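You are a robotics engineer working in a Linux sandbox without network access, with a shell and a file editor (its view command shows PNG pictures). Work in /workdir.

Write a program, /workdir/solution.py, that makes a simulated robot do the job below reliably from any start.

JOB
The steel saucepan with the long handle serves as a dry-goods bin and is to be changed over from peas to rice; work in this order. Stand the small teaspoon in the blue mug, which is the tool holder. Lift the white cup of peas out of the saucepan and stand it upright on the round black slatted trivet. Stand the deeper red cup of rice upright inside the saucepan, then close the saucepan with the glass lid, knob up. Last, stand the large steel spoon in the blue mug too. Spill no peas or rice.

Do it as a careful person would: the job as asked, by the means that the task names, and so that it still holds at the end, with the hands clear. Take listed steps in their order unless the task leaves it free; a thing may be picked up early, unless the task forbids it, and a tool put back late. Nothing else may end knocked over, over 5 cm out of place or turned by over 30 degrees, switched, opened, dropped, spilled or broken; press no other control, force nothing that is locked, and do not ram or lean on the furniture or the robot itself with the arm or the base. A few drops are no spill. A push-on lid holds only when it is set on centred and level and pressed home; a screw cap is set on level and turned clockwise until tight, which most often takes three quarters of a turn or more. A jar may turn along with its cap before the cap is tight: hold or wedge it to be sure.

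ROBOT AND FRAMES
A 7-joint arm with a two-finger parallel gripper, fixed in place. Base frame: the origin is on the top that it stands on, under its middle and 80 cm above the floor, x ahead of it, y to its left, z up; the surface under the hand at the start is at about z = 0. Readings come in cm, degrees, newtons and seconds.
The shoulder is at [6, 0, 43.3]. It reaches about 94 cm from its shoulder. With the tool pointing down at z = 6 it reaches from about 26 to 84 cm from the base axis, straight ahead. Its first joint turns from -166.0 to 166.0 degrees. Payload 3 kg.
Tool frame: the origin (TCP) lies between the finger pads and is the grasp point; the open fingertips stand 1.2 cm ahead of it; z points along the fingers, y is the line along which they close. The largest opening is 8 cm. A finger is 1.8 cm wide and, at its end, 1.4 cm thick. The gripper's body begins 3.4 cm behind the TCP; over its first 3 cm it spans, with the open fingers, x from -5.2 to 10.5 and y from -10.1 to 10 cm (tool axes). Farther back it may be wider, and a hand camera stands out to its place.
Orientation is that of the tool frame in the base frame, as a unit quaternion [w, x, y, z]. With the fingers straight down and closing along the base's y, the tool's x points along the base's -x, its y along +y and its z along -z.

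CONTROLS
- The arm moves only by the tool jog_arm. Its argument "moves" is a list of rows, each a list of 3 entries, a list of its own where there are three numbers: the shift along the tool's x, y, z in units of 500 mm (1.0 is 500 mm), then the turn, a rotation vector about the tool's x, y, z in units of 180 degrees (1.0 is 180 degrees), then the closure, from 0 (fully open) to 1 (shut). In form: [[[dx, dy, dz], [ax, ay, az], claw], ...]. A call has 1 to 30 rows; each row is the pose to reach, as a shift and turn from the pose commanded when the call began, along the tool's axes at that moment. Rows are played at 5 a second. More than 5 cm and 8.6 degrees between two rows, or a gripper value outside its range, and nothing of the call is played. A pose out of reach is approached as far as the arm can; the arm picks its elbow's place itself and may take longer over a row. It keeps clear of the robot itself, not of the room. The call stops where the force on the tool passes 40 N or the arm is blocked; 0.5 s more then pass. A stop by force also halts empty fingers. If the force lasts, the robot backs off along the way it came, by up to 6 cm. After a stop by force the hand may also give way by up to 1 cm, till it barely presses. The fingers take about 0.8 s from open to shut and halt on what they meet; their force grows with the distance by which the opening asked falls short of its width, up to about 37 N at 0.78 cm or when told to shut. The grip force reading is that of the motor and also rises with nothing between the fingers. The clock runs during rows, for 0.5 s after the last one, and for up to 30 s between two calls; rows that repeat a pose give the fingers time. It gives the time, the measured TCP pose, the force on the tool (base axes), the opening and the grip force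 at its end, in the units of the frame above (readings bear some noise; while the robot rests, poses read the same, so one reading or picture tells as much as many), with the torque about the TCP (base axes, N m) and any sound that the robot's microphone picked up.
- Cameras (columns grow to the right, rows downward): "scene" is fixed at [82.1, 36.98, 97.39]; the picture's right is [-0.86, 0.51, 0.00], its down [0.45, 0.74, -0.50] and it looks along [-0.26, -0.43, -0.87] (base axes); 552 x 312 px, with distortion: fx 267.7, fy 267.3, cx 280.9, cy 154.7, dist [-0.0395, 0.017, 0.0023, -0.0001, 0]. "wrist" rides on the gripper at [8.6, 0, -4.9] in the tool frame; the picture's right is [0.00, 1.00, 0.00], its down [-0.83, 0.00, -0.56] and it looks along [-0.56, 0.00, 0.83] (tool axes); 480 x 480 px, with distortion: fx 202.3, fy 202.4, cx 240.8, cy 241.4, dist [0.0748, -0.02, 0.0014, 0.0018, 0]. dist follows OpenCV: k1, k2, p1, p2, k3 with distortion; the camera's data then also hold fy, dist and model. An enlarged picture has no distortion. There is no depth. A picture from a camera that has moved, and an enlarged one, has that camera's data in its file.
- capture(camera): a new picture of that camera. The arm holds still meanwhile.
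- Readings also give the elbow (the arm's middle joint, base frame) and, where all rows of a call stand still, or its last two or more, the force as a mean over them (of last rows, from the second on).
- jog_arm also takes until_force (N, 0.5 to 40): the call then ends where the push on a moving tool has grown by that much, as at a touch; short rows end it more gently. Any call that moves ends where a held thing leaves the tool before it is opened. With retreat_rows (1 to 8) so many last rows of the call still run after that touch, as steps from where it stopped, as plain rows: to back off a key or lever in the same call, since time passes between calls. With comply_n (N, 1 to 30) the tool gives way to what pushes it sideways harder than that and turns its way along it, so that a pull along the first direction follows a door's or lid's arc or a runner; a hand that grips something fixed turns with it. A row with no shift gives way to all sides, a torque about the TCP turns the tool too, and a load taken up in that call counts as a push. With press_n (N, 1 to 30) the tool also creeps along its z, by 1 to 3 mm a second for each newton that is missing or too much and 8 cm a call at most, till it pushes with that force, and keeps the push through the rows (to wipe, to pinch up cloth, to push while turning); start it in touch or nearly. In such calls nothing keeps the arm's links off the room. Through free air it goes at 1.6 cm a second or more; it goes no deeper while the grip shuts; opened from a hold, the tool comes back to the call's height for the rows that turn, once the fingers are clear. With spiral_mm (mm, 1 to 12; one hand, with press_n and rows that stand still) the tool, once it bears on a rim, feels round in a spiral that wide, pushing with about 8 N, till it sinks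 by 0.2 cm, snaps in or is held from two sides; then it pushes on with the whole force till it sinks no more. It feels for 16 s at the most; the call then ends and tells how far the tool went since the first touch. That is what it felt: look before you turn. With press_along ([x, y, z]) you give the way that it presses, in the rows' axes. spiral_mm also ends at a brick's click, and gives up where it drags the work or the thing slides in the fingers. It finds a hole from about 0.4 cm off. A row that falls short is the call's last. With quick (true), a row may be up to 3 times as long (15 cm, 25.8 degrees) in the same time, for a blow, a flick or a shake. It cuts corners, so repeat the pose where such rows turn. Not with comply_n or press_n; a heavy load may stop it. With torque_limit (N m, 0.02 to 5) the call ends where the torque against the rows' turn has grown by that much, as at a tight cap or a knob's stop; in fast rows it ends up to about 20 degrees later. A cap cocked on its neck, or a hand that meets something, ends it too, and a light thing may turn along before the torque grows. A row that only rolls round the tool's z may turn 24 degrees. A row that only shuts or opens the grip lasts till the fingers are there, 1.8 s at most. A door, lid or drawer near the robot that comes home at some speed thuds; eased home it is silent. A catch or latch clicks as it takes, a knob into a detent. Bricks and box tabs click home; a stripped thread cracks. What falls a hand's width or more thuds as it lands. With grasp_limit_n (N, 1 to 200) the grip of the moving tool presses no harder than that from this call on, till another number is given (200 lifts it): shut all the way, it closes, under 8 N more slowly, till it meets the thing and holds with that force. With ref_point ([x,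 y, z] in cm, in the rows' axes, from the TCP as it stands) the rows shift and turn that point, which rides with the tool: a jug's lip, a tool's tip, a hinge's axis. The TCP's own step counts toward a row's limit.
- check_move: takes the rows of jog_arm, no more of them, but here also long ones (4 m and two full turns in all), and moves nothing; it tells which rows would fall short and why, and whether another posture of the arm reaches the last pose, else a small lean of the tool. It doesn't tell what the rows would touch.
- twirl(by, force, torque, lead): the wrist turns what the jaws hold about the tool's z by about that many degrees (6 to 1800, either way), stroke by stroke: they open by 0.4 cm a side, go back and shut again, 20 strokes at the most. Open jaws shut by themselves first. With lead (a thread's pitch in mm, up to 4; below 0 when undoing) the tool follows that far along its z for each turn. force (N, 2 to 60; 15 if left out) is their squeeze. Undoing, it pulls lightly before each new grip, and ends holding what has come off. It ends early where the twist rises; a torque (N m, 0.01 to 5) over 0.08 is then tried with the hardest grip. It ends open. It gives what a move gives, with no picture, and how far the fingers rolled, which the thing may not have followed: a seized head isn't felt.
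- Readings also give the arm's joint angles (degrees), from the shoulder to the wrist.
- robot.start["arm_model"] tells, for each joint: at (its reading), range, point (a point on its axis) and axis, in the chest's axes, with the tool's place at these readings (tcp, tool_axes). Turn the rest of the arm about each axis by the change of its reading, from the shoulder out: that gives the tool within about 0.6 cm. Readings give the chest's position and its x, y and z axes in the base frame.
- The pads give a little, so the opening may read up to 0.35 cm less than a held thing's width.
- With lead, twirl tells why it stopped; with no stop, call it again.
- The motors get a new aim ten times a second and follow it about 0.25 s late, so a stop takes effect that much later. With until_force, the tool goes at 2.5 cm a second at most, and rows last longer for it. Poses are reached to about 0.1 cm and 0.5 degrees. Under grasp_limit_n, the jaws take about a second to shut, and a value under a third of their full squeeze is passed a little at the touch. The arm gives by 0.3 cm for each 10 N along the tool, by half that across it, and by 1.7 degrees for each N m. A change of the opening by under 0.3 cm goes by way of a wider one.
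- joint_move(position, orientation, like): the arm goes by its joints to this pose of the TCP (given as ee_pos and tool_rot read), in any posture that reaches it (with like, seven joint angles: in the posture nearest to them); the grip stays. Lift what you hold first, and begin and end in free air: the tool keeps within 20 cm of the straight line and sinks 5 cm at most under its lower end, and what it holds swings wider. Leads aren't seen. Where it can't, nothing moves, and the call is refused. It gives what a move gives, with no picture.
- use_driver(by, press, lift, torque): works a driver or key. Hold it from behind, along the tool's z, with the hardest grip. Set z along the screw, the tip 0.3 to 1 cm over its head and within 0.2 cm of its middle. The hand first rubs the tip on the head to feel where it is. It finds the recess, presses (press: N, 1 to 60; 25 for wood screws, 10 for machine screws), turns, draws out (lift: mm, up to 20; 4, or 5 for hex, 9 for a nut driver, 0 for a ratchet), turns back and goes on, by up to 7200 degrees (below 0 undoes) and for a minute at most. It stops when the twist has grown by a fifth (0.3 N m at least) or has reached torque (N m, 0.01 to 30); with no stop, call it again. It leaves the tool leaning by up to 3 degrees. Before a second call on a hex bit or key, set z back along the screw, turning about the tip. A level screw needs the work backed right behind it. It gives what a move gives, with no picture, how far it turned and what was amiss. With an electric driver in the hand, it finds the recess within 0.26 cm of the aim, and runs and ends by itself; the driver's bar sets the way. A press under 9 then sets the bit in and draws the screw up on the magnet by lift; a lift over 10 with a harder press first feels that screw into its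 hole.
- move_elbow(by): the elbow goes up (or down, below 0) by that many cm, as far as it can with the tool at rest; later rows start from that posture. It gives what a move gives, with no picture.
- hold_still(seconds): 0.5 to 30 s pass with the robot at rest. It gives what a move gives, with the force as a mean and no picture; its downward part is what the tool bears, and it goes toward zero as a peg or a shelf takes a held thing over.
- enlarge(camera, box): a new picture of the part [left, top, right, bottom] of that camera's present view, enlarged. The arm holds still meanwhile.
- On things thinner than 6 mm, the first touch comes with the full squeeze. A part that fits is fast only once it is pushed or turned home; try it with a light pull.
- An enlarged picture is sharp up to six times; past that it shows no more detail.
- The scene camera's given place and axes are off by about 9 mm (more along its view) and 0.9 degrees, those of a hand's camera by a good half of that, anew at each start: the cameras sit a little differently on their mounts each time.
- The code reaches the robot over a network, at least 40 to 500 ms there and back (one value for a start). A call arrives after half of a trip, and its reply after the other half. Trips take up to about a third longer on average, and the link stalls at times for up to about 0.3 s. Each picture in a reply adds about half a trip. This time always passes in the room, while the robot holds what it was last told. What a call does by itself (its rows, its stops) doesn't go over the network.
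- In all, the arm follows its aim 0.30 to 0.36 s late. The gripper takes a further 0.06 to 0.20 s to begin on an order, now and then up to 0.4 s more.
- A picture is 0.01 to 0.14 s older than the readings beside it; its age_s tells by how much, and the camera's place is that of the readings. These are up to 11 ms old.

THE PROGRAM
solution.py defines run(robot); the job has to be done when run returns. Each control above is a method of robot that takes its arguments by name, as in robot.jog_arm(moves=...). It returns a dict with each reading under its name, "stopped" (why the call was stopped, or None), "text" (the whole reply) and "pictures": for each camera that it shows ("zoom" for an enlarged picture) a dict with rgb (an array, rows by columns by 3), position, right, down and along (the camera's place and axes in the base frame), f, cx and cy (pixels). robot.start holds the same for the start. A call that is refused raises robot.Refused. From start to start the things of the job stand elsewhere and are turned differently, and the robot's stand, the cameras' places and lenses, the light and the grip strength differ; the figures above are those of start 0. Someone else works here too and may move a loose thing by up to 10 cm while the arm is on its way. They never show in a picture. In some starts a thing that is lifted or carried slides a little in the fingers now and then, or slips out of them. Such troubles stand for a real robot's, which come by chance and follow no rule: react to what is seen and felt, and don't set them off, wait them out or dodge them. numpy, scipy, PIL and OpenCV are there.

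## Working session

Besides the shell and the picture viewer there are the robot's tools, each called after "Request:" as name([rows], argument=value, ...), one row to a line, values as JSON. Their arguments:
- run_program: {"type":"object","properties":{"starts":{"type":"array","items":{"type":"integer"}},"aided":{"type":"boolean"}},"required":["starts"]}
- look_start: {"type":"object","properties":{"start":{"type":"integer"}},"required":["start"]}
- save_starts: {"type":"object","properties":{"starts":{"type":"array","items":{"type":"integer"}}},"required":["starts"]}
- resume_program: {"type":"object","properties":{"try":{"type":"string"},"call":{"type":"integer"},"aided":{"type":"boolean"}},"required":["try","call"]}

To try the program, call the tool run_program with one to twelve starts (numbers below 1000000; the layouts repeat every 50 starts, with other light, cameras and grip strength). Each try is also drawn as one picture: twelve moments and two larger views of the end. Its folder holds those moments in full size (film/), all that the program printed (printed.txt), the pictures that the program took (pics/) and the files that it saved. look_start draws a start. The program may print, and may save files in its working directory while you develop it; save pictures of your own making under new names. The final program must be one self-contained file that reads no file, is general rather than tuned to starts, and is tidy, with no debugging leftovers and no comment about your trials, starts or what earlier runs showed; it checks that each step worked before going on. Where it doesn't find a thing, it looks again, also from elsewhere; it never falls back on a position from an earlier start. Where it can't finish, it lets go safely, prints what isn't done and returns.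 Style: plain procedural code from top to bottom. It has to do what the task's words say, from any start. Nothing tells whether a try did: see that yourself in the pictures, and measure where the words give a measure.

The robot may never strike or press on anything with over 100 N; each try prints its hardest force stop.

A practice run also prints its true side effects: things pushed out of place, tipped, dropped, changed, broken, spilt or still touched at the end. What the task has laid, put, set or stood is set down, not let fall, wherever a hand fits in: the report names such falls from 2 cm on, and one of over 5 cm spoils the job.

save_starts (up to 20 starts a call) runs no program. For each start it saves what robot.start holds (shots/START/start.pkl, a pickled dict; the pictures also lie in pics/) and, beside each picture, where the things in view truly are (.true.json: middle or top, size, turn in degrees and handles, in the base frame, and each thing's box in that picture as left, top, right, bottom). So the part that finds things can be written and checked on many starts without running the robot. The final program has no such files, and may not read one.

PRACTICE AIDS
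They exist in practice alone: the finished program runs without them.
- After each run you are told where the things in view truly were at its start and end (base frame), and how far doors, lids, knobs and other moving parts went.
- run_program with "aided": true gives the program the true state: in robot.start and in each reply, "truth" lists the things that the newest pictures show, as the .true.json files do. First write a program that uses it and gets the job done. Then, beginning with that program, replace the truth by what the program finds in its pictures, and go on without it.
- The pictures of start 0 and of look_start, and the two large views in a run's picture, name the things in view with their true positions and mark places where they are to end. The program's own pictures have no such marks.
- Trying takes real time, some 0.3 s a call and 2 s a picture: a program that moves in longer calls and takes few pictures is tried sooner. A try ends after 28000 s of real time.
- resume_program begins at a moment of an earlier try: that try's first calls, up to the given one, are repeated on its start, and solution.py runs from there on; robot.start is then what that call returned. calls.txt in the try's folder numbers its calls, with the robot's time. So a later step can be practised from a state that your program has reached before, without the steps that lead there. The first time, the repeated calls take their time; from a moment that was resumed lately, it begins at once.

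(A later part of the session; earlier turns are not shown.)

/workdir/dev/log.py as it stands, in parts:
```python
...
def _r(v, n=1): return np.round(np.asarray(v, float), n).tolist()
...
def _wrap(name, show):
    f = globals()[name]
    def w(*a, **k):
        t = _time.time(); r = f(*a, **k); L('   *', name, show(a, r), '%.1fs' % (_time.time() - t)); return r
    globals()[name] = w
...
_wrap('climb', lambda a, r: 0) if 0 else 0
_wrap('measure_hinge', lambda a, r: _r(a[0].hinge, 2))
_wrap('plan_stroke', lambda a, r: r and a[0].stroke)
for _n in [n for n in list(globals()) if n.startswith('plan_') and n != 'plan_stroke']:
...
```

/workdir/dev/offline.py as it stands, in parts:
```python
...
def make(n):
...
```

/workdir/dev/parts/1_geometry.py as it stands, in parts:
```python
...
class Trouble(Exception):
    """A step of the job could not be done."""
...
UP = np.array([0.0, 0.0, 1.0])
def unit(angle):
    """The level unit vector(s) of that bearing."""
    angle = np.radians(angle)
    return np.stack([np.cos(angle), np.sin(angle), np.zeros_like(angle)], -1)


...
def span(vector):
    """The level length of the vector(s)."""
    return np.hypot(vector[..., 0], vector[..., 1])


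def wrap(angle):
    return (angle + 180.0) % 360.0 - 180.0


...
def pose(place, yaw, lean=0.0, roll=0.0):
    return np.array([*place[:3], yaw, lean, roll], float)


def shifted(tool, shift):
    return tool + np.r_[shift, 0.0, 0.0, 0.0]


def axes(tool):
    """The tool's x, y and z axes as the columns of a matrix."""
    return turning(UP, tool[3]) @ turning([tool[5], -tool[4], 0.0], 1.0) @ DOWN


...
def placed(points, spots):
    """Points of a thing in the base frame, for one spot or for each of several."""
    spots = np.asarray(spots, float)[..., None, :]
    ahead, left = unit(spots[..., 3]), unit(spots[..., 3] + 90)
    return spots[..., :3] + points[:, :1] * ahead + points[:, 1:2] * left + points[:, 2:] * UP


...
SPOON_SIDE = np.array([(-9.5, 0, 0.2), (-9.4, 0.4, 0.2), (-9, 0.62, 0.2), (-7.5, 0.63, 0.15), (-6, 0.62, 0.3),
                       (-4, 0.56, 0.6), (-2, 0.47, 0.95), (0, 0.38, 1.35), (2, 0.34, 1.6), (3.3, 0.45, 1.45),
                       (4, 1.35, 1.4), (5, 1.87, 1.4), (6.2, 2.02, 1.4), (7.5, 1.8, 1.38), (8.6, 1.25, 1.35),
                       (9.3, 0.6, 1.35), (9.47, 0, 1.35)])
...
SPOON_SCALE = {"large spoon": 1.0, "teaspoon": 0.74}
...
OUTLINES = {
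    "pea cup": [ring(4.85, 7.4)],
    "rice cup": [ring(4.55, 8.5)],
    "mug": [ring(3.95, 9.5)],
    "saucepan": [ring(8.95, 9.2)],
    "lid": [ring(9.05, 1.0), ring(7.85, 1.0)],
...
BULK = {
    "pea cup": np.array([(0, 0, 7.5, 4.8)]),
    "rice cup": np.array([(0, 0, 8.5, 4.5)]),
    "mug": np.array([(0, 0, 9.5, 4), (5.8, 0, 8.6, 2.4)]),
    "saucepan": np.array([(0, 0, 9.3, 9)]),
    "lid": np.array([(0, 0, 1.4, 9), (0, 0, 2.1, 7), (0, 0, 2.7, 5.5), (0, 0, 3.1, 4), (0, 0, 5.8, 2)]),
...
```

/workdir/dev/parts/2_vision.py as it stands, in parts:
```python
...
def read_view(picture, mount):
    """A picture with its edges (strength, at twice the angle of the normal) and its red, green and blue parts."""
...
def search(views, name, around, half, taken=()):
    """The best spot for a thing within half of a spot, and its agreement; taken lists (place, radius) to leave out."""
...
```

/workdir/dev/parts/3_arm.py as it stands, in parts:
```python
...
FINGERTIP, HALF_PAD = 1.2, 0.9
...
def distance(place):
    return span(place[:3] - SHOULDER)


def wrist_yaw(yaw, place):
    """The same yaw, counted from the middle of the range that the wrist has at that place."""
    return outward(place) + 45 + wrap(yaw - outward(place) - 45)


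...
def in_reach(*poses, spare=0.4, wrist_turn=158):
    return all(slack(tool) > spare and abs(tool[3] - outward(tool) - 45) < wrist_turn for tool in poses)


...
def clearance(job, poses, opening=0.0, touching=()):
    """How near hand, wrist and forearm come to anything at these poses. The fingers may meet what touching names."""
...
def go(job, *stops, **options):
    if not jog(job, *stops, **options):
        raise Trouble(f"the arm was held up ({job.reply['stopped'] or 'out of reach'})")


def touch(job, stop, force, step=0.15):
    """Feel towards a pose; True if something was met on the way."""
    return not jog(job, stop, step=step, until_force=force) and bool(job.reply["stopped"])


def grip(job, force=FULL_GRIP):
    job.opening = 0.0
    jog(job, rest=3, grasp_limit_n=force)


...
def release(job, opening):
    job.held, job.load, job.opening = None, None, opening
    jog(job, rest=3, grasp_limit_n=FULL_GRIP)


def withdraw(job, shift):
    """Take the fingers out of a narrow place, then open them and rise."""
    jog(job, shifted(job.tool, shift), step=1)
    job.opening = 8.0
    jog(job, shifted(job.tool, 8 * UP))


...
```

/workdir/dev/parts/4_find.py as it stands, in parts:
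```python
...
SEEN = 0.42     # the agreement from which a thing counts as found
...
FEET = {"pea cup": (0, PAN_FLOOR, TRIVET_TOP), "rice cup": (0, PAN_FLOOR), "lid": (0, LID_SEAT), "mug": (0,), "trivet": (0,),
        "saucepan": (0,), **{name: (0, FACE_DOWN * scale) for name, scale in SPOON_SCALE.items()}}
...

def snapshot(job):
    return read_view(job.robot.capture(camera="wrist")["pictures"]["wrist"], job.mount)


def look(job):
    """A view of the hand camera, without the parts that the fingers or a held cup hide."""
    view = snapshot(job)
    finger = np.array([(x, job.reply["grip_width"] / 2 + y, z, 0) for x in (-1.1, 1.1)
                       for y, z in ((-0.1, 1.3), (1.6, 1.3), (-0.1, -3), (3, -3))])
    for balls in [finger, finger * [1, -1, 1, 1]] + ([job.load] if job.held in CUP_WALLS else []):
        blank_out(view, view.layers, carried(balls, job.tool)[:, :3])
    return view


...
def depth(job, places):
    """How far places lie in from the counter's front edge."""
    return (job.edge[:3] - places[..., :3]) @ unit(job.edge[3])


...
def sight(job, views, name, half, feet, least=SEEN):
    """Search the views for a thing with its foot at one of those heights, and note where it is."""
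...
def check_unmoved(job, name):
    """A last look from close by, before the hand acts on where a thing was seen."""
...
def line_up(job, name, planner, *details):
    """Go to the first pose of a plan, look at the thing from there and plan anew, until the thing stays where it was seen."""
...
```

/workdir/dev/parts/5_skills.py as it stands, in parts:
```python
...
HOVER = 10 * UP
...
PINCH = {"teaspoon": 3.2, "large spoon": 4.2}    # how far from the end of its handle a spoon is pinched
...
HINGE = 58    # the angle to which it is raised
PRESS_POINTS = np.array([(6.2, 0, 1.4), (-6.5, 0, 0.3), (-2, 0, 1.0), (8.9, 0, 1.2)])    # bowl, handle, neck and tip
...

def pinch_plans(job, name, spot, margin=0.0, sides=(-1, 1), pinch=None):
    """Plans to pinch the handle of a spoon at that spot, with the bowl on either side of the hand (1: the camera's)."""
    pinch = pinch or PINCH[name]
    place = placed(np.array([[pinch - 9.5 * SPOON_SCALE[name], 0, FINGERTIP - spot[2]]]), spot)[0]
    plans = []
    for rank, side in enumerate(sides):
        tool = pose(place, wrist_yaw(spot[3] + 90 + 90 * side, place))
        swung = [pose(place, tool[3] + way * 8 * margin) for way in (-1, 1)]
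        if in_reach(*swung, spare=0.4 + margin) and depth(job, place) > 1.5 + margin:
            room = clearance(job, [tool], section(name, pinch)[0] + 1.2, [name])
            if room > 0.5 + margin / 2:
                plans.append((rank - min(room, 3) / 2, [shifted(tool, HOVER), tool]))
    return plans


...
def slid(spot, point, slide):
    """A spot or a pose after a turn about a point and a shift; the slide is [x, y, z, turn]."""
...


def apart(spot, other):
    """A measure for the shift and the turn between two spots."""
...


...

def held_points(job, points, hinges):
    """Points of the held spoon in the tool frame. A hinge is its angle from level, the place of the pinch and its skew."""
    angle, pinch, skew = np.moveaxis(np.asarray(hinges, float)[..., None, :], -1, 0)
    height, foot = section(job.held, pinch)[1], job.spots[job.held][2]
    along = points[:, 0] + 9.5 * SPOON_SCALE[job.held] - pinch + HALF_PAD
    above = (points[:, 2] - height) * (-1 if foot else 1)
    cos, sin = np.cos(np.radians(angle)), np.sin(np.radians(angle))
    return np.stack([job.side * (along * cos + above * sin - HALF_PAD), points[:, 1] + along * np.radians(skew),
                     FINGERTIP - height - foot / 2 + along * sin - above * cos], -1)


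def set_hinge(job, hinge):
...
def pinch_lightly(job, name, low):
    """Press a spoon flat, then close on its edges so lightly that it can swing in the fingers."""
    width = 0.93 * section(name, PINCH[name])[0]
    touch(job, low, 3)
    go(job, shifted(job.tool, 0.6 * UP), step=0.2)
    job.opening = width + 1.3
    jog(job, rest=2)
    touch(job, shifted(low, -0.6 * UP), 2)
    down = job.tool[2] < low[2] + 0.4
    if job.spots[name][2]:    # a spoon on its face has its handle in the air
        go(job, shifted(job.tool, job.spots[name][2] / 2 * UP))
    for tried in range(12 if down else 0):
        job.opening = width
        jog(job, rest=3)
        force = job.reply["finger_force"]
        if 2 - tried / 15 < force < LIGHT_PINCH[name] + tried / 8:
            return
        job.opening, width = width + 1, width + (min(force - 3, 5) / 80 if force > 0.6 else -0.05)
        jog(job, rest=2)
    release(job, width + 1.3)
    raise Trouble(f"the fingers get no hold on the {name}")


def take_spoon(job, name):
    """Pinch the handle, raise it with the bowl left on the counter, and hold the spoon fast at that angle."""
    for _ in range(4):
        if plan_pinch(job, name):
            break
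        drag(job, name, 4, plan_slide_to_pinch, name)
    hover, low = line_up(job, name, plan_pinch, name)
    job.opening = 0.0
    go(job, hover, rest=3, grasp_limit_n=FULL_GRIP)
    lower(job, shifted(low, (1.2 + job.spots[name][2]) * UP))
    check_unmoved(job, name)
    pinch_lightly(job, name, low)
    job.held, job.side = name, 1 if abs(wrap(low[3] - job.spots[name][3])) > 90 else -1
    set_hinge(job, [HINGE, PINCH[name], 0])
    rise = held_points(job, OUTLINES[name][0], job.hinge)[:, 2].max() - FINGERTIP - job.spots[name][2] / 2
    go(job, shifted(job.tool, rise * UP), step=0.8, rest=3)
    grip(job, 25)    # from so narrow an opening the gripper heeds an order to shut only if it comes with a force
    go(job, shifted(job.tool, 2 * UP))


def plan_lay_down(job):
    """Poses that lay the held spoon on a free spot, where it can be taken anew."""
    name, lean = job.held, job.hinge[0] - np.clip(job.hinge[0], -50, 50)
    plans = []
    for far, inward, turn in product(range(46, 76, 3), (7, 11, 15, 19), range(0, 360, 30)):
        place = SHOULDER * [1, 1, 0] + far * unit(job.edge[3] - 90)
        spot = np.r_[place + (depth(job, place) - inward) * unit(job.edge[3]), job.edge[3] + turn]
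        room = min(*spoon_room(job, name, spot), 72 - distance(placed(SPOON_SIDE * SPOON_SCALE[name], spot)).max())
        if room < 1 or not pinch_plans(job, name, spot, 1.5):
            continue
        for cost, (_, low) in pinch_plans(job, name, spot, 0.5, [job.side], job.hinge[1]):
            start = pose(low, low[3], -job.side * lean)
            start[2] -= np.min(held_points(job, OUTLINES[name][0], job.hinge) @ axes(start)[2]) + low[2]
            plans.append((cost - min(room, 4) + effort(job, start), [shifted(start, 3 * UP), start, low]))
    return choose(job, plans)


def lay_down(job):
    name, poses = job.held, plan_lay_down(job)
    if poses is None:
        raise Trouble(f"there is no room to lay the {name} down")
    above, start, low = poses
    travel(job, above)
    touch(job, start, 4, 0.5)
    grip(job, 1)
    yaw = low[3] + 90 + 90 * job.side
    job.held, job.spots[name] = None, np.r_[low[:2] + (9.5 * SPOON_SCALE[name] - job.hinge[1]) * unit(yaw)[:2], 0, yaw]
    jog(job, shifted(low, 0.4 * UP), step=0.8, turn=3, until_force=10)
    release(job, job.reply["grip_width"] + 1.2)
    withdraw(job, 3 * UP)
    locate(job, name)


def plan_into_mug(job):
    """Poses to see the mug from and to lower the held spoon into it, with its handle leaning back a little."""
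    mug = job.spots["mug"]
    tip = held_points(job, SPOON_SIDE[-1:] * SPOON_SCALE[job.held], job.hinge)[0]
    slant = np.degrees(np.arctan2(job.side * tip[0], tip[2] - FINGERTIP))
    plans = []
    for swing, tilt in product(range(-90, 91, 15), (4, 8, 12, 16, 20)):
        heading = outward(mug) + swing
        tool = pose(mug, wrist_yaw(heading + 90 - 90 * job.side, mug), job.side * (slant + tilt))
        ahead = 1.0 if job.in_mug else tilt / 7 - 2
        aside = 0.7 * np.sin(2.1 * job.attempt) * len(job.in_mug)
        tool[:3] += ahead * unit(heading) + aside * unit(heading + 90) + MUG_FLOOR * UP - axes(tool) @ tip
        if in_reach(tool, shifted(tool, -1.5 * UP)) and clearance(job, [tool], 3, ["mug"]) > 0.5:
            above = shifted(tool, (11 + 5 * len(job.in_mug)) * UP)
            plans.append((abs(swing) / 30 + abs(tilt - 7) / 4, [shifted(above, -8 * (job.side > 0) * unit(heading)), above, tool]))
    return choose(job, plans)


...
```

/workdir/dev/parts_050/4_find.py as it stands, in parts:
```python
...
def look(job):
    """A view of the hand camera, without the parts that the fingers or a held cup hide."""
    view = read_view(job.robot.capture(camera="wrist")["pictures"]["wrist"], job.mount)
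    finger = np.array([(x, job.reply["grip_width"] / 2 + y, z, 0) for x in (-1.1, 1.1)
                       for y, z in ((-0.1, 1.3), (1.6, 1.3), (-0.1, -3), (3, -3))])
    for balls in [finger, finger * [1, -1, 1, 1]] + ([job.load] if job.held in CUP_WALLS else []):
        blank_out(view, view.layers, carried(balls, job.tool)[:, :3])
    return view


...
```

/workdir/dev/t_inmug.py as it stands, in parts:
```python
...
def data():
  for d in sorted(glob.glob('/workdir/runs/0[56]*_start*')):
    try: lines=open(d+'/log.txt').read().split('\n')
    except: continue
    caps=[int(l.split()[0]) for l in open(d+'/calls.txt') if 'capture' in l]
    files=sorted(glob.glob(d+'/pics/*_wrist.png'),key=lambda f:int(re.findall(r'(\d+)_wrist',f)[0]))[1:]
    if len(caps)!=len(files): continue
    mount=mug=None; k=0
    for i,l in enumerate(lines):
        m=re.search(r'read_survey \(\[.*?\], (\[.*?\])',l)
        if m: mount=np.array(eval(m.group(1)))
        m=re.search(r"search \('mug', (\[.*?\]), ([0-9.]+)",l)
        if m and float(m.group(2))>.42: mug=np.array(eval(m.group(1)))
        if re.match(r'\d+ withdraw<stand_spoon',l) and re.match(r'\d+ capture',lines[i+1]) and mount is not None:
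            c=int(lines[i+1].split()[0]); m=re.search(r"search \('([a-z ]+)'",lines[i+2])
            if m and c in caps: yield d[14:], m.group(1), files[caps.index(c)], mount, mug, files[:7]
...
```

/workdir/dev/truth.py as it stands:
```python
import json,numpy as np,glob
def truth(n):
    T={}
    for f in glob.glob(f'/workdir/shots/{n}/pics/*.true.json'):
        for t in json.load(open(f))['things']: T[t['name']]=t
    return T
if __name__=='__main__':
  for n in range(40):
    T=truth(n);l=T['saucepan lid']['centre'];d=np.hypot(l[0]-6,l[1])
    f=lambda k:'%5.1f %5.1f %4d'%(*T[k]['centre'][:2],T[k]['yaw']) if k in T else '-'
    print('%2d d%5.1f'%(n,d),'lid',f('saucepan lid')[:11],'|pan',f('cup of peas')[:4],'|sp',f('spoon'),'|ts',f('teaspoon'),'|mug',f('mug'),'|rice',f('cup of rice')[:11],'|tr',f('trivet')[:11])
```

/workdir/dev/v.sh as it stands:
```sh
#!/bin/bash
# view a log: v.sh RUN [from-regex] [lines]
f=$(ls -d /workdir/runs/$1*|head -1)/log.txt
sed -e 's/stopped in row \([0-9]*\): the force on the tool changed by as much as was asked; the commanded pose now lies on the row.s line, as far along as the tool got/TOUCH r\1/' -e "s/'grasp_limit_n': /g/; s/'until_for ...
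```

```bash
cd /workdir; cp -r dev/parts dev/parts_067; cat > /tmp/e.py <<'E'
import sys; sys.path.insert(0,'dev'); from ed import *
fn(S,'pinch_plans','''
def pinch_plans(job, name, spot, margin=0.0, sides=(-1, 1)):
    """Plans to pinch the handle of a spoon at that spot, with the bowl on either side of the hand (1: the camera's)."""
    place = placed(np.array([[PINCH[name] - 9.5 * SPOON_SCALE[name], 0, FINGERTIP - spot[2]]]), spot)[0]
    inward = depth(job, np.array([place, place - 4 * unit(spot[3])])).min()    # should it slip, it skids handle first
    plans = []
    for rank, side in enumerate(sides):
        tool = pose(place, wrist_yaw(spot[3] + 90 + 90 * side, place))
        swung = [pose(place, tool[3] + way * 8 * margin) for way in (-1, 1)]
        if in_reach(*swung, spare=0.4 + margin) and inward > 1.5 + margin:
            room = clearance(job, [tool], section(name)[0] + 1.2, [name])
            if room > 0.5 + margin / 2:
                plans.append((rank - min(room, 3) / 2, [shifted(tool, HOVER), tool]))
    return plans
''')
fn(S,'section','''
def section(name):
    """The width of a lying spoon, and the height of its edges, at the rear of the pads, where they bear on it."""
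    length, half, top = SPOON_SIDE.T * SPOON_SCALE[name]
    at = length[0] + PINCH[name] - HALF_PAD
    return 1.95 * np.interp(at, length, half), np.interp(at, length, top) - 0.1
''')
fn(S,'held_points','''
def held_points(job, points):
    """Points of the held spoon in the tool frame, once it has swung about the rear of the pads."""
    height, foot = section(job.held)[1], job.spots[job.held][2]
    along = points[:, 0] + 9.5 * SPOON_SCALE[job.held] - PINCH[job.held] + HALF_PAD
    above = (points[:, 2] - height) * (-1 if foot else 1)
    cos, sin, _ = unit(HINGE)
    return np.c_[job.side * (along * cos + above * sin - HALF_PAD), points[:, 1],
                 FINGERTIP - height - foot / 2 + along * sin - above * cos]
''')
s=open(S).read()
import re
s=re.sub(r'def set_hinge\(.*?(?=def pinch_lightly)','',s,flags=re.S)
open(S,'w').write(s)
sub(S,'section(name, PINCH[name])[0]','section(name)[0]')
sub(S,'''def take_spoon(job, name):''','''def tighten(job):
    """Turn a light pinch into a firm grip. From so narrow an opening the gripper does not heed every order."""
    for force in (10, 13, 16):
        grip(job, force)
        if job.reply["finger_force"] > 8:
            grip(job)
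            return
    lay_down(job)
    raise Trouble("the fingers do not tighten")


def take_spoon(job, name):''')
sub(S,'''    set_hinge(job, [HINGE, PINCH[name], 0])
    rise = held_points(job, OUTLINES[name][0], job.hinge)[:, 2].max() - FINGERTIP - job.spots[name][2] / 2
    go(job, shifted(job.tool, rise * UP), step=0.8, rest=3)
    grip(job, 25)    # from so narrow an opening the gripper heeds an order to shut only if it comes with a force
''','''    job.load = np.c_[held_points(job, BULK[name][:, :3] * [1, 1, 0.5]), BULK[name][:, 3]]
    rise = held_points(job, OUTLINES[name][0])[:, 2].max() - FINGERTIP - job.spots[name][2] / 2
    go(job, shifted(job.tool, rise * UP), step=0.8, rest=3)
    tighten(job)
''')
sub(S,'''    name, lean = job.held, job.hinge[0] - np.clip(job.hinge[0], -50, 50)
    plans = []''','''    name, plans = job.held, []''')
sub(S,'[job.side], job.hinge[1]):','[job.side]):')
sub(S,'start = pose(low, low[3], -job.side * lean)','start = pose(low, low[3], -8 * job.side)')
sub(S,'held_points(job, OUTLINES[name][0], job.hinge) @','held_points(job, OUTLINES[name][0]) @')
sub(S,'(9.5 * SPOON_SCALE[name] - job.hinge[1])','(9.5 * SPOON_SCALE[name] - PINCH[name])')
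sub(S,'SPOON_SCALE[job.held], job.hinge)[0]','SPOON_SCALE[job.held])[0]')
sub(S,'''        if in_reach(tool, shifted(tool, -1.5 * UP)) and clearance(job, [tool], 3, ["mug"]) > 0.5:
            above = shifted(tool, (11 + 5 * len(job.in_mug)) * UP)
            plans.append((abs(swing) / 30 + abs(tilt - 7) / 4, [shifted(above, -8 * (job.side > 0) * unit(heading)), above, tool]))
''','''        above, below = shifted(tool, (11 + 5 * len(job.in_mug)) * UP), shifted(tool, -1.2 * UP)
        if in_reach(tool, below) and clearance(job, [tool], 3, ["mug"]) > 0.5:
            back = shifted(above, -8 * (job.side > 0) * unit(heading))
            plans.append((abs(swing) / 30 + abs(tilt - 7) / 4, [back, above, below, shifted(below, -1.5 * UP)]))
''')
sub(S,'''"""Poses to see the mug from and to lower the held spoon into it, with its handle leaning back a little."""''',
'''"""Poses to see the mug from, over it and just under its floor, with the held spoon leaning back a little.

    A last one, deeper still, only makes sure that no joint comes near its end.
    """''')
fn(S,'stand_spoon','''
def lower_into_mug(job, above, below):
    try:
        landed = touch(job, below, 2, 0.4) and job.tool[2] < below[2] + 2.7
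    except Trouble:    # it has slipped out right over the mug, and a look will tell where it went
        return
    if not landed:
        go(job, shifted(job.tool, (above[2] - job.tool[2]) * UP), step=1.5)
        raise Trouble(f"the {job.held} does not go down onto the mug's floor")
    check_unmoved(job, "mug")


def stand_spoon(job, name):
    if job.held and (job.attempt % 3 == 2 or not plan_into_mug(job)):
        lay_down(job)
    if not job.held:
        take_spoon(job, name)
    _, above, below, _ = line_up(job, "mug", plan_into_mug)
    go(job, above)
    lower_into_mug(job, above, below)
    release(job, 3.0)
    withdraw(job, -4 * axes(job.tool)[:, 2])
    job.spots[name] = job.spots["mug"]
    if sight(job, [look(job)], name, 16, FEET[name], SEEN + 0.13):
        raise Trouble(f"the {name} has fallen beside the mug")
    job.in_mug.append(name)
    del job.spots[name]
''')
sub(F,'''def snapshot(job):
    return read_view(job.robot.capture(camera="wrist")["pictures"]["wrist"], job.mount)


''','')
sub(F,'view = snapshot(job)','view = read_view(job.robot.capture(camera="wrist")["pictures"]["wrist"], job.mount)')
sub('dev/log.py',"_wrap('measure_hinge', lambda a, r: _r(a[0].hinge, 2))\n","")
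E
python3 /tmp/e.py; grep -n 'hinge\|snapshot' dev/parts/*.py dev/*.py | grep -v '^dev/\(t_\|old\|hinges\|lib\)' ; cat dev/t_plans.py
```

```text
import sys,time; sys.path.insert(0,'/workdir/dev')
from offline import *
from t_strokes import walk, apply
def spoon(job,name):
    out=''
    for k in range(4):
        p=plan_pinch(job,name)
        if p: break
        q=plan_slide_to_pinch(job,name)
        if not q: return out+'X'
        apply(job,name,q); out+='s'
    else: return out+'LOOP'
    job.held=name; job.side=1 if abs(wrap(p[1][3]-job.spots[name][3]))>90 else -1; set_hinge(job,[HINGE,PINCH[name],0]); job.reply={'grip_width':.8}
    out+='p%+d'%job.side+(' mug' if plan_into_mug(job) else ' NOMUG'+(' lay' if plan_lay_down(job) else ' NOLAY')); job.held=None
    return out
def carry(job,name,poses,support,h,w):
    if not poses: return 'X'
    job.held=name; job.grasp=(poses[-1],job.spots[name]); job.reply={'grip_width':w}
    p=plan_set_down(job,support,h,5); job.spots[name]=np.r_[standing_place(job,support)[:2],h,0]; job.held=None
    return 'ok' if p else 'NOSET'
for n in map(int,sys.argv[1:]):
    t=time.time(); job=make(n); o=[spoon(job,'teaspoon')]; job.spots.pop('teaspoon'); job.in_mug=['teaspoon']
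    o.append(carry(job,'pea cup',plan_cup_pinch(job,'pea cup'),'trivet',1.8,.4)); o.append(carry(job,'rice cup',plan_cup_pinch(job,'rice cup'),'saucepan',.5,.4))
    s=''
    for k in range(6):
        if distance(job.spots['lid'])>90 and not plan_lid_drag(job): ok,c,_=walk(job); s+='w%d '%c
        if plan_knob_grasp(job): break
        p=plan_lid_drag(job)
        if not p: s+='NODRAG'; break
        job.spots['lid']=job.spots['lid']+np.r_[(p[2]-p[1])[:2],0,0]; s+='d(%.1f) '%gap(np.array([[*job.spots['lid'][:3],9]]),obstacles(job,['lid']))
    o.append(s+carry(job,'lid',plan_knob_grasp(job),'saucepan',9.1,3.8) if 'NO' not in s else s); after_lid(job)
    o.append(spoon(job,'large spoon')); print(n,' | '.join(o),round(time.time()-t),flush=True)
```

```bash
cd /workdir; cat runs/066_start39/printed.txt; dev/v.sh 066_start39 '^10[0-9] ' 45 230 | grep -v 'check \['
```

```text
Trouble: the fingers get no hold on the teaspoon.
Trouble: the arm was held up (out of reach).
Trouble: the hand finds no way to the trivet.
100 release<stand_spoon {g200} [75.93,-21.31,12.56] F [0.0,0.1,0.1] w 2.97 teaspoon([76.4,-21.5,7.4],-18.0,108)
101 withdraw<stand_spoon [73.38,-20.56,15.66] F [0.5,0.5,-0.3] w 2.97 
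102 withdraw<stand_spoon [73.31,-20.73,23.74] F [0.2,0.0,0.6] w 8.0 
 * search ('teaspoon',[85.57,-22.39,0.0,266.5],0.39) 1.4s
 * search ('teaspoon',[85.52,-22.59,1.38,269.88],0.39) 1.4s
 * plan_cup_pinch [[62.0,-14.4,7.4,179.9,0.0,8.0]] 1.5s
105 travel<line_up [62.16,-14.12,17.21] F [0.0,-0.6,-0.2] w 8.0 
106 move_elbow
 * search ('pea cup',[61.86,-19.04,0.5,0.0],0.78) 0.0s
 * plan_cup_pinch [[61.9,-14.5,7.4,179.9,0.0,8.0]] 0.3s
109 travel<line_up [61.84,-14.58,17.4] F [0.8,0.6,0.1] w 8.0 
110 take<move_cup {g200} [61.86,-14.57,17.39] F [-0.3,-0.2,0.0] w 2.24 
111 lower<take {u5} [61.82,-14.56,7.6] F [0.4,-0.7,2.8] w 2.23 
 * search ('pea cup',[61.79,-19.12,0.5,0.0],0.45) 0.0s
113 grip<take {g200} [61.79,-14.56,7.52] F [0.0,0.5,-0.3] w 0.32 
114 take<move_cup [61.8,-14.57,9.47] F [0.4,0.0,-1.7] w 0.32 cupofpeas([61.9,-19.0,6.2],179.0,1)
 * plan_set_down [[29.7,2.7,8.7,134.9,0.0,8.0]] 0.3s
116 travel<line_up [51.17,-8.78,19.64] F [0.2,-0.6,-1.7] w 0.32 cupofpeas([50.1,-13.1,16.4],164.0,1)
117 travel<line_up [31.73,1.55,19.69] F [-0.1,-0.7,-0.9] w 0.32 J[55,-22,-64,174,-54,34,-95] cupofpeas([28.8,-1.8,16.5],136.0,0)
118 travel<line_up [31.63,1.63,19.62] F [-1.5,-0.6,-1.7] w 0.32 J[55,-22,-64,174,-54,33,-94] OOR 
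119 back_off [31.63,1.61,25.61] F [-0.2,0.2,-0.8] w 0.27 cupofpeas([28.7,-1.7,22.4],137.0,1)
 * plan_set_down None 6.7s
143 travel<look_around_for [39.46,-10.54,33.9] F [0.6,-0.4,-1.3] w 0.26 J[49,-49,-66,150,-41,73,-119] cupofpeas([36.1,-13.1,30.4],135.0,12)
```

```bash
cd /workdir; grep -n -E '^(12[0-2]|14[3-9]|15[0-9]|16[0-5]) ' runs/066_start39/log.txt | cut -c1-260 | sed -e 's/stopped in row \([0-9]*\): the force on the tool changed.*/TOUCH/'; python3 - <<'E'
import sys; sys.path.insert(0,'dev')
from offline import *
for n in range(40):
    j=make(n); S=j.spots
    print(n, S['trivet'][:2].round(0), round(float(distance(S['trivet']))), end=' | ')
E
```

```text
140:120 check ['plan_set_down'] would fall short: row 2, 3, 4 (row 2: the arm would meet the robot's body; short by 1.1 cm and 1.0 degrees; another posture of the arm reaches the last pose)
141:121 check ['plan_set_down'] would fall short: row 3, 4 (row 3: the arm would meet the robot's body; short by 11.4 cm and 0.0 degrees; another posture of the arm reaches the last pose)
142:122 check ['plan_set_down'] would fall short: row 4, 5 (row 4: the arm would meet the robot's body; short by 8.4 cm and 0.0 degrees; another posture of the arm reaches the last pose)
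163:143 travel<look_around_for  [39.46, -10.54, 33.9] F [0.6, -0.4, -1.3] w 0.26  J[49, -49, -66, 150, -41, 73, -119]    cupofpeas([36.1,-13.1,30.4],135.0,12)
164:144 travel<look_around_for  [45.97, -20.79, 33.69] F [0.3, -0.5, -0.8] w 0.27  J[66, -46, -88, 127, -35, 80, -132]    cupofpeas([42.2,-22.6,30.1],133.0,22)
165:145 move_elbow
166:146 capture
168:147 check ['plan_set_down'] would fall short: row 4, 5 (row 4: the arm would meet the robot's body; short by 14.4 cm and 0.0 degrees; another posture of the arm reaches the last pose)
169:148 check ['plan_set_down'] would fall short: row 4, 5 (row 4: the arm would meet the robot's body; short by 12.4 cm and 0.0 degrees; another posture of the arm reaches the last pose)
171:150 travel<line_up  [32.79, -2.28, 33.89] F [-0.6, 0.8, -1.2] w 0.26      cupofpeas([28.6,-3.6,30.6],109.0,4)
172:151 travel<line_up  [30.99, 0.33, 13.68] F [0.2, 0.0, -1.9] w 0.26  J[-84, -33, 113, 168, 79, 32, -154]    cupofpeas([26.7,-0.9,10.5],105.0,0)
173:152 move_elbow
174:153 capture
177:155 travel<line_up  [30.82, 0.61, 13.62] F [0.0, -0.3, -1.7] w 0.26  J[-109, -14, 129, 171, 55, 14, -139]    cupofpeas([26.5,-0.6,10.4],104.0,1)
178:156 lower<set_down {'until_force': 5} [30.96, 0.65, 10.21] F [-0.4, 0.3, -1.5] w 0.26      cupofpeas([26.7,-0.6,7.0],105.0,1)
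179:157 capture
181:158 touch<set_down {'until_force': 4} [30.89, 0.75, 8.8] F [-0.2, 0.9, 0.6] w 0.27   TOUCH
182:159 release<set_down {'grasp_limit_n': 200} [30.88, 0.74, 8.8] F [0.0, 0.0, -0.4] w 1.98     
183:160 withdraw<set_down  [30.9, 0.66, 12.87] F [1.2, 0.1, -0.3] w 1.98     
184:161 withdraw<set_down  [31.01, 0.6, 20.89] F [0.2, -0.1, -0.1] w 8.0     
185:162 capture
187:163 straighten_arm  [47.89, 1.2, 40.03] F [0.8, -0.1, 0.4] w 8.0     
188:164 joint_move
0 [29.  3.] 23 | 1 [28.  0.] 23 | 2 [46.  5.] 40 | 3 [26.  2.] 20 | 4 [34.  0.] 28 | 5 [34. -8.] 29 | 6 [27.  1.] 21 | 7 [27.  7.] 22 | 8 [30.  2.] 24 | 9 [40.  3.] 34 | 10 [27.  1.] 21 | 11 [30.  3.] 24 | 12 [16. 23.] 25 | 13 [26.  2.] 20 | 14 [40.  2.] 34 | 15 [27.  6.] 22 | 16 [42.  3.] 36 | 17 [26.  5.] 20 | 18 [29.  5.] 24 | 19 [31.  2.] 25 | 20 [32.  6.] 26 | 21 [35.  4.] 29 | 22 [25.  5.] 20 | 23 [29.  6.] 24 | 24 [24.  5.] 19 | 25 [22. 29.] 33 | 26 [26.  3.] 20 | 27 [39.  2.] 33 | 28 [43. -7.] 37 | 29 [32.  5.] 27 | 30 [25.  4.] 20 | 31 [33.  2.] 27 | 32 [36.  4.] 30 | 33 [31.  4.] 25 | 34 [27.  5.] 21 | 35 [27.  4.] 21 | 36 [27.  2.] 21 | 37 [50.  5.] 45 | 38 [26. -5.] 21 | 39 [26. -1.] 21 | 
```

```bash
cd /workdir; python3 - <<'E'
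import glob,re,json,numpy as np
for d in sorted(glob.glob('runs/0[56]*_start*')):
    try: L=open(d+'/log.txt').read().split('\n'); J=[json.loads(l) for l in open(d+'/joints.txt')]
    except: continue
    n=sum("check ['plan_set_down']" in l for l in L)
    t=[j for j in J if j[1].startswith('touch<set_down')]
    if not t: continue
    p=t[0]; near=[j for j in J if abs(j[0]-p[0])<14]
    print(d[5:],n,'d %.1f'%np.hypot(p[2][0]-6,p[2][1]),'q4max',max(j[4][3] for j in near),'q3',round(p[4][2]),'q5',round(p[4][4]),[l for l in open(d+'/printed.txt') if 'trivet' in l or 'held up' in l])
E
```

```text
058_start14 0 d 34.6 q4max 164.7 q3 4 q5 -72 ['Trouble: the arm was held up (stopped in row 8: the force on the tool passed its limit at 40 N (the readings are from after the stop); the commanded pose is now the measured one).\n']
058_start18 1 d 26.0 q4max 173.8 q3 150 q5 90 []
058_start21 4 d 24.7 q4max 168.6 q3 146 q5 136 []
058_start25 0 d 34.7 q4max 163.3 q3 12 q5 -70 ['Trouble: the arm was held up (stopped in row 4: the force on the tool passed its limit at 40 N (the readings are from after the stop); the commanded pose is now the measured one).\n']
061_start32 0 d 31.3 q4max 169.7 q3 -20 q5 -53 []
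062_start27 0 d 28.5 q4max 165.4 q3 -39 q5 123 []
062_start28 0 d 33.3 q4max 169.1 q3 -20 q5 120 []
063_start27 0 d 28.6 q4max 166.5 q3 -40 q5 122 []
063_start28 0 d 33.4 q4max 169.2 q3 -20 q5 120 []
064_start27 0 d 28.6 q4max 166.4 q3 -38 q5 124 []
064_start37 0 d 40.3 q4max 160.5 q3 1 q5 8 []
066_start15 1 d 25.2 q4max 173.6 q3 143 q5 91 []
066_start29 0 d 28.0 q4max 173.7 q3 -27 q5 -73 []
066_start30 1 d 24.0 q4max 173.8 q3 -25 q5 88 []
066_start33 1 d 25.8 q4max 173.8 q3 142 q5 101 []
066_start34 0 d 24.6 q4max 173.7 q3 143 q5 93 []
066_start35 0 d 24.6 q4max 173.8 q3 143 q5 93 []
066_start36 1 d 24.3 q4max 173.7 q3 143 q5 92 []
066_start38 0 d 24.4 q4max 173.6 q3 135 q5 97 []
066_start39 24 d 24.9 q4max 173.7 q3 142 q5 88 ['Trouble: the arm was held up (out of reach).\n', 'Trouble: the hand finds no way to the trivet.\n']
066_start5 0 d 28.0 q4max 173.7 q3 -42 q5 -51 []
```

```bash
cd /workdir; cat runs/066_start33/printed.txt; grep -n -B7 -A3 'passed its limit' runs/066_start33/log.txt | grep -v -E 'check \[|capture$' | sed -E 's/stopped in row ([0-9]*): the force on the tool changed.*tool got/TOUCH/; s/\(the readings.*measured one//; s/, /,/g; s/  */ /g' | cut -c1-220; grep -n -B6 -A8 'left the tool' runs/066_start33/log.txt | grep -v -E 'check \[|capture$' | sed -E 's/stopped in row ([0-9]*): the force on the tool changed.*tool got/TOUCH/; s/\(the readings.*measured one//; s/, /,/g; s/  */ /g' | cut -c1-220
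```

```text
Trouble: the teaspoon slipped out of the fingers.
Trouble: the large spoon has moved.
Trouble: the lid slipped out of the fingers.
180-145 drag<walk_lid {'grasp_limit_n': 200} [66.15,-5.48,12.54] F [-0.2,-1.1,-0.1] w 0.03 f20.0 
181-146 lower<drag {'until_force': 5} [66.03,-5.46,4.02] F [0.0,0.2,0.1] w 0.03 f20.7 
183- * search ('large spoon',[68.17,-5.23,0.0,2.32],0.54) 1.2s
184-148 touch<drag {'until_force': 2} [66.11,-5.4,2.71] F [1.0,-1.4,-0.4] w 0.03 f19.9 TOUCH 
185-149 drag<walk_lid {'press_n': 4} [66.14,-5.43,2.66] F [0.7,-1.4,4.0] w 0.03 f20.6 spoon([68.1,-5.4,0.9],2.0,4)
186-150 drag<walk_lid {'press_n': 4} [75.05,-3.83,1.73] F [-0.1,0.5,0.2] w 0.03 f20.9 spoon([73.5,-2.2,0.9],7.0,17)
187:151 drag<walk_lid {'press_n': 4} [78.17,-3.21,1.52] F [0.8,1.1,-0.2] w 0.0 stopped in row 10: the force on the tool passed its limit at 40 N spoon([75.4,-1.0,0.9],11.0,17)
188-152 withdraw<drag [78.07,-3.3,4.57] F [0.0,0.4,-0.6] w 0.0 
189-153 withdraw<drag [78.07,-3.26,12.52] F [-0.3,-0.5,-0.5] w 7.97 
--
203-161 move_elbow
204-162 drag<walk_lid {'grasp_limit_n': 200} [73.32,-1.35,12.61] F [0.6,0.0,-0.4] w 0.01 f20.2 
205-163 lower<drag {'until_force': 5} [73.1,-1.42,3.7] F [0.9,0.5,0.2] w 0.01 f20.1 
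207- * search ('large spoon',[75.29,-0.85,0.0,9.94],0.56) 1.4s
208-165 touch<drag {'until_force': 2} [73.36,-1.43,2.61] F [0.2,-0.7,0.7] w 0.01 f20.3 TOUCH spoon([75.4,-0.9,0.9],11.0,9)
209-166 drag<walk_lid {'press_n': 4} [73.36,-1.34,2.58] F [0.8,-0.4,2.8] w 0.01 f20.6 spoon([75.4,-0.8,0.9],11.0,4)
210:167 drag<walk_lid {'press_n': 4} [79.75,-2.15,1.52] F [0.7,1.4,0.8] w 0.02 stopped in row 17: the force on the tool passed its limit at 40 N spoon([78.1,-0.7,0.9],14.0,17)
211-168 withdraw<drag [79.8,-2.1,4.53] F [-0.7,0.7,0.7] w 0.01 
212-169 withdraw<drag [79.83,-2.25,12.52] F [-0.2,0.8,-0.2] w 7.98 
39-31 touch<pinch_lightly {'until_force': 2} [59.5,2.81,1.23] F [0.2,0.2,0.8] w 2.08 TOUCH 
40-32 pinch_lightly<take_spoon [59.5,2.81,1.23] F [-0.6,0.4,0.2] w 0.83 f1.6 
41-33 pinch_lightly<take_spoon [59.5,2.81,1.23] F [0.1,0.3,0.2] w 1.86 
42-34 pinch_lightly<take_spoon [59.5,2.81,1.23] F [0.4,-0.3,1.0] w 0.93 
43-35 pinch_lightly<take_spoon [59.5,2.81,1.23] F [0.1,0.6,0.1] w 1.81 
44-36 pinch_lightly<take_spoon [59.49,2.82,1.23] F [0.2,0.7,0.1] w 0.84 f2.7 
45:37 take_spoon<stand_spoon [59.4,2.94,10.61] F [1.0,-0.5,-0.1] w 0.74 stopped in row 14: the held thing left the tool; the commanded pose is now the measured one teaspoon([61.1,2.7,0.7],8.0,18)
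46-38 back_off [59.36,3.04,16.58] F [-0.5,0.7,0.2] w 0.74 
47-39 back_off {'grasp_limit_n': 200} [59.27,2.95,22.59] F [-0.2,-0.6,-0.1] w 7.98 
48- * plan_pinch [[59.5,2.9,1.2,7.2,0.0,0.0]] 0.1s
49- * plan_pinch [[59.5,2.9,1.2,7.2,0.0,0.0]] 0.1s
50-42 travel<line_up [59.38,2.87,11.31] F [-0.3,-0.6,-0.2] w 7.98 
51-43 move_elbow
53- * search ('teaspoon',[61.2,2.7,0.0,6.12],0.6) 1.4s
--
1076-766 travel<line_up [91.85,1.04,15.13] F [0.5,0.4,-0.8] w 0.02 f20.4 
1077-767 take<close_saucepan {'grasp_limit_n': 200} [91.75,0.96,14.97] F [-0.1,0.4,1.0] w 7.01 
1078-768 lower<take {'until_force': 5} [91.64,1.03,5.06] F [-0.3,-0.8,0.0] w 7.01 
1080- * search ('lid',[91.84,0.97,0.0,0.0],0.57) 0.1s
1081-770 grip<take {'grasp_limit_n': 200} [91.66,1.04,5.1] F [0.2,0.5,-0.5] w 4.05 f25.9 
1082:771 take<close_saucepan [91.81,1.0,7.34] F [0.7,-0.1,0.7] w 0.02 f20.3 stopped in row 5: the held thing left the tool; the commanded pose is now the measured one 
1083-772 back_off [91.82,0.9,13.38] F [-0.3,1.1,-0.5] w 0.02 f20.4 
1084-773 back_off {'grasp_limit_n': 200} [91.77,1.03,19.33] F [-0.1,0.0,0.3] w 7.96 
1085- * plan_knob_grasp [[91.8,1.0,5.0,180.6,-42.0,0.0]] 0.1s
1086- * plan_knob_grasp [[91.8,1.0,5.0,180.6,-42.0,0.0]] 0.1s
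1087-776 travel<line_up [91.83,0.91,14.96] F [-0.2,0.6,-0.1] w 7.96 
1088-777 move_elbow
1090- * search ('lid',[91.79,1.04,0.0,0.0],0.72) 0.0s
```

```bash
cd /workdir; cat > dev/drags.py <<'E'
import glob,re,sys; sys.path.insert(0,'/workdir/dev')
from offline import *
import collections
res=collections.defaultdict(list)
for d in sorted(glob.glob('/workdir/runs/%s*_start*'%sys.argv[1])):
    try: L=open(d+'/log.txt').read().split('\n')
    except: continue
    plan=None; spot={}; pend=None; stop=False
    for l in L:
        m=re.search(r'\* plan_slide_to_(\w+) (\[\[.*\]\])',l)
        if m: plan=np.array(eval(m.group(2)))
        m=re.search(r"search \('(large spoon|teaspoon)', (\[.*?\]), ([0-9.]+)",l)
        if m and float(m.group(3))>.42:
            name=m.group(1); s=np.array(eval(m.group(2)))
            if pend and pend[0]==name and pend[4]:
                _,kind,goal,info,_=pend; res[kind].append((round(float(apart(s,goal)),1),d[14:17]+d[23:],*info,'STOP' if stop else '')); pend=None
            spot[name]=s; last=name
        if re.match(r'\d+ touch<drag',l) and plan is not None and 'lid' not in prevplan:
            a,b=plan; s=spot[last]; pt=a[:3]+axes(a)@[-HALF_PAD*np.sign(-a[4]),0,FINGERTIP]
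            x=(pt-s[:3])@unit(s[3])/SPOON_SCALE[last]; kind=last[:3]+' '+['bowl','handle','neck','tip'][np.abs(PRESS_POINTS[:,0]-x).argmin()]
            pend=[last,kind,slid(s,a[:3],np.r_[(b-a)[:3],b[3]-a[3]]),(round(float(span(b-a))),round(b[3]-a[3]),round(a[4]),round(wrap(a[3]-s[3]))),False]; stop=False
        if re.match(r'\d+ withdraw<drag',l) and pend: pend[4]=True
        if 'passed its limit' in l: stop=True
        m=re.search(r'\* (plan_\w+)',l)
        if m: prevplan=m.group(1)
for k,v in sorted(res.items()):
    e=np.array([x[0] for x in v]); print(k,len(v),'median',np.median(e),'bad>3:',[x for x in v if x[0]>3 or x[-1]])
E
python3 dev/drags.py 06
```

```text
(no output)
```

```bash
cd /workdir; sed -i "s#'/workdir/runs/%s\*_start\*'%sys.argv\[1\]#'/workdir/runs/%s*_start*'%sys.argv[1]#" dev/drags.py; grep -m3 'plan_slide_to' runs/066_start33/log.txt | cut -c1-200; grep -m2 -A4 'touch<drag' runs/066_start33/log.txt | cut -c1-120; grep -n "prevplan" dev/drags.py
```

```text
   * plan_slide_to_wait [[66.0, -5.4, 2.5, 62.1, -34.0, 0.0], [82.6, -2.5, 2.5, 152.1, -34.0, 0.0]] 2.1s
   * plan_slide_to_wait [[66.1, -5.4, 2.5, 62.3, -34.0, 0.0], [82.7, -2.5, 2.5, 152.3, -34.0, 0.0]] 2.6s
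   * plan_slide_to_wait [[81.5, 0.5, 2.9, 89.6, -25.0, 0.0], [88.3, 7.1, 2.9, 179.6, -25.0, 0.0]] 2.1s
148 touch<drag {'until_force': 2} [66.11, -5.4, 2.71] F [1.0, -1.4, -0.4] w 0.03 f19.9  stopped in row 10: the force on 
149 drag<walk_lid {'press_n': 4} [66.14, -5.43, 2.66] F [0.7, -1.4, 4.0] w 0.03 f20.6     spoon([68.1,-5.4,0.9],2.0,4)
150 drag<walk_lid {'press_n': 4} [75.05, -3.83, 1.73] F [-0.1, 0.5, 0.2] w 0.03 f20.9     spoon([73.5,-2.2,0.9],7.0,17)
151 drag<walk_lid {'press_n': 4} [78.17, -3.21, 1.52] F [0.8, 1.1, -0.2] w 0.0   stopped in row 10: the force on the too
152 withdraw<drag  [78.07, -3.3, 4.57] F [0.0, 0.4, -0.6] w 0.0     
--
165 touch<drag {'until_force': 2} [73.36, -1.43, 2.61] F [0.2, -0.7, 0.7] w 0.01 f20.3  stopped in row 10: the force on 
166 drag<walk_lid {'press_n': 4} [73.36, -1.34, 2.58] F [0.8, -0.4, 2.8] w 0.01 f20.6     spoon([75.4,-0.8,0.9],11.0,4)
167 drag<walk_lid {'press_n': 4} [79.75, -2.15, 1.52] F [0.7, 1.4, 0.8] w 0.02   stopped in row 17: the force on the too
168 withdraw<drag  [79.8, -2.1, 4.53] F [-0.7, 0.7, 0.7] w 0.01     
169 withdraw<drag  [79.83, -2.25, 12.52] F [-0.2, 0.8, -0.2] w 7.98     
18:        if re.match(r'\d+ touch<drag',l) and plan is not None and 'lid' not in prevplan:
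25:        if m: prevplan=m.group(1)
```

```bash
cd /workdir; sed -i "s/'lid' not in prevplan/'slide' in prevplan/" dev/drags.py; python3 dev/drags.py 06; python3 dev/drags.py 05
```

```text
lar bowl 121 median 0.4 bad>3: [(10.5, '06327', 18, -14, -40, 0, ''), (3.2, '06437', 10, -4, 0, -25, ''), (3.5, '06633', 4, 30, 0, -4, '')]
lar handle 1 median 17.4 bad>3: [(17.4, '06132', 21, -90, 0, -180, '')]
lar neck 3 median 48.7 bad>3: [(48.7, '06633', 17, 90, -34, 60, 'STOP'), (55.1, '06633', 16, 90, -34, 59, 'STOP'), (23.3, '06633', 10, 30, -18, 15, '')]
lar tip 1 median 8.6 bad>3: [(8.6, '06427', 3, 1, -40, 15, '')]
tea bowl 14 median 0.55 bad>3: [(94.0, '0615', 27, 0, -18, -180, ''), (21.5, '06327', 10, 0, 0, 0, '')]
```

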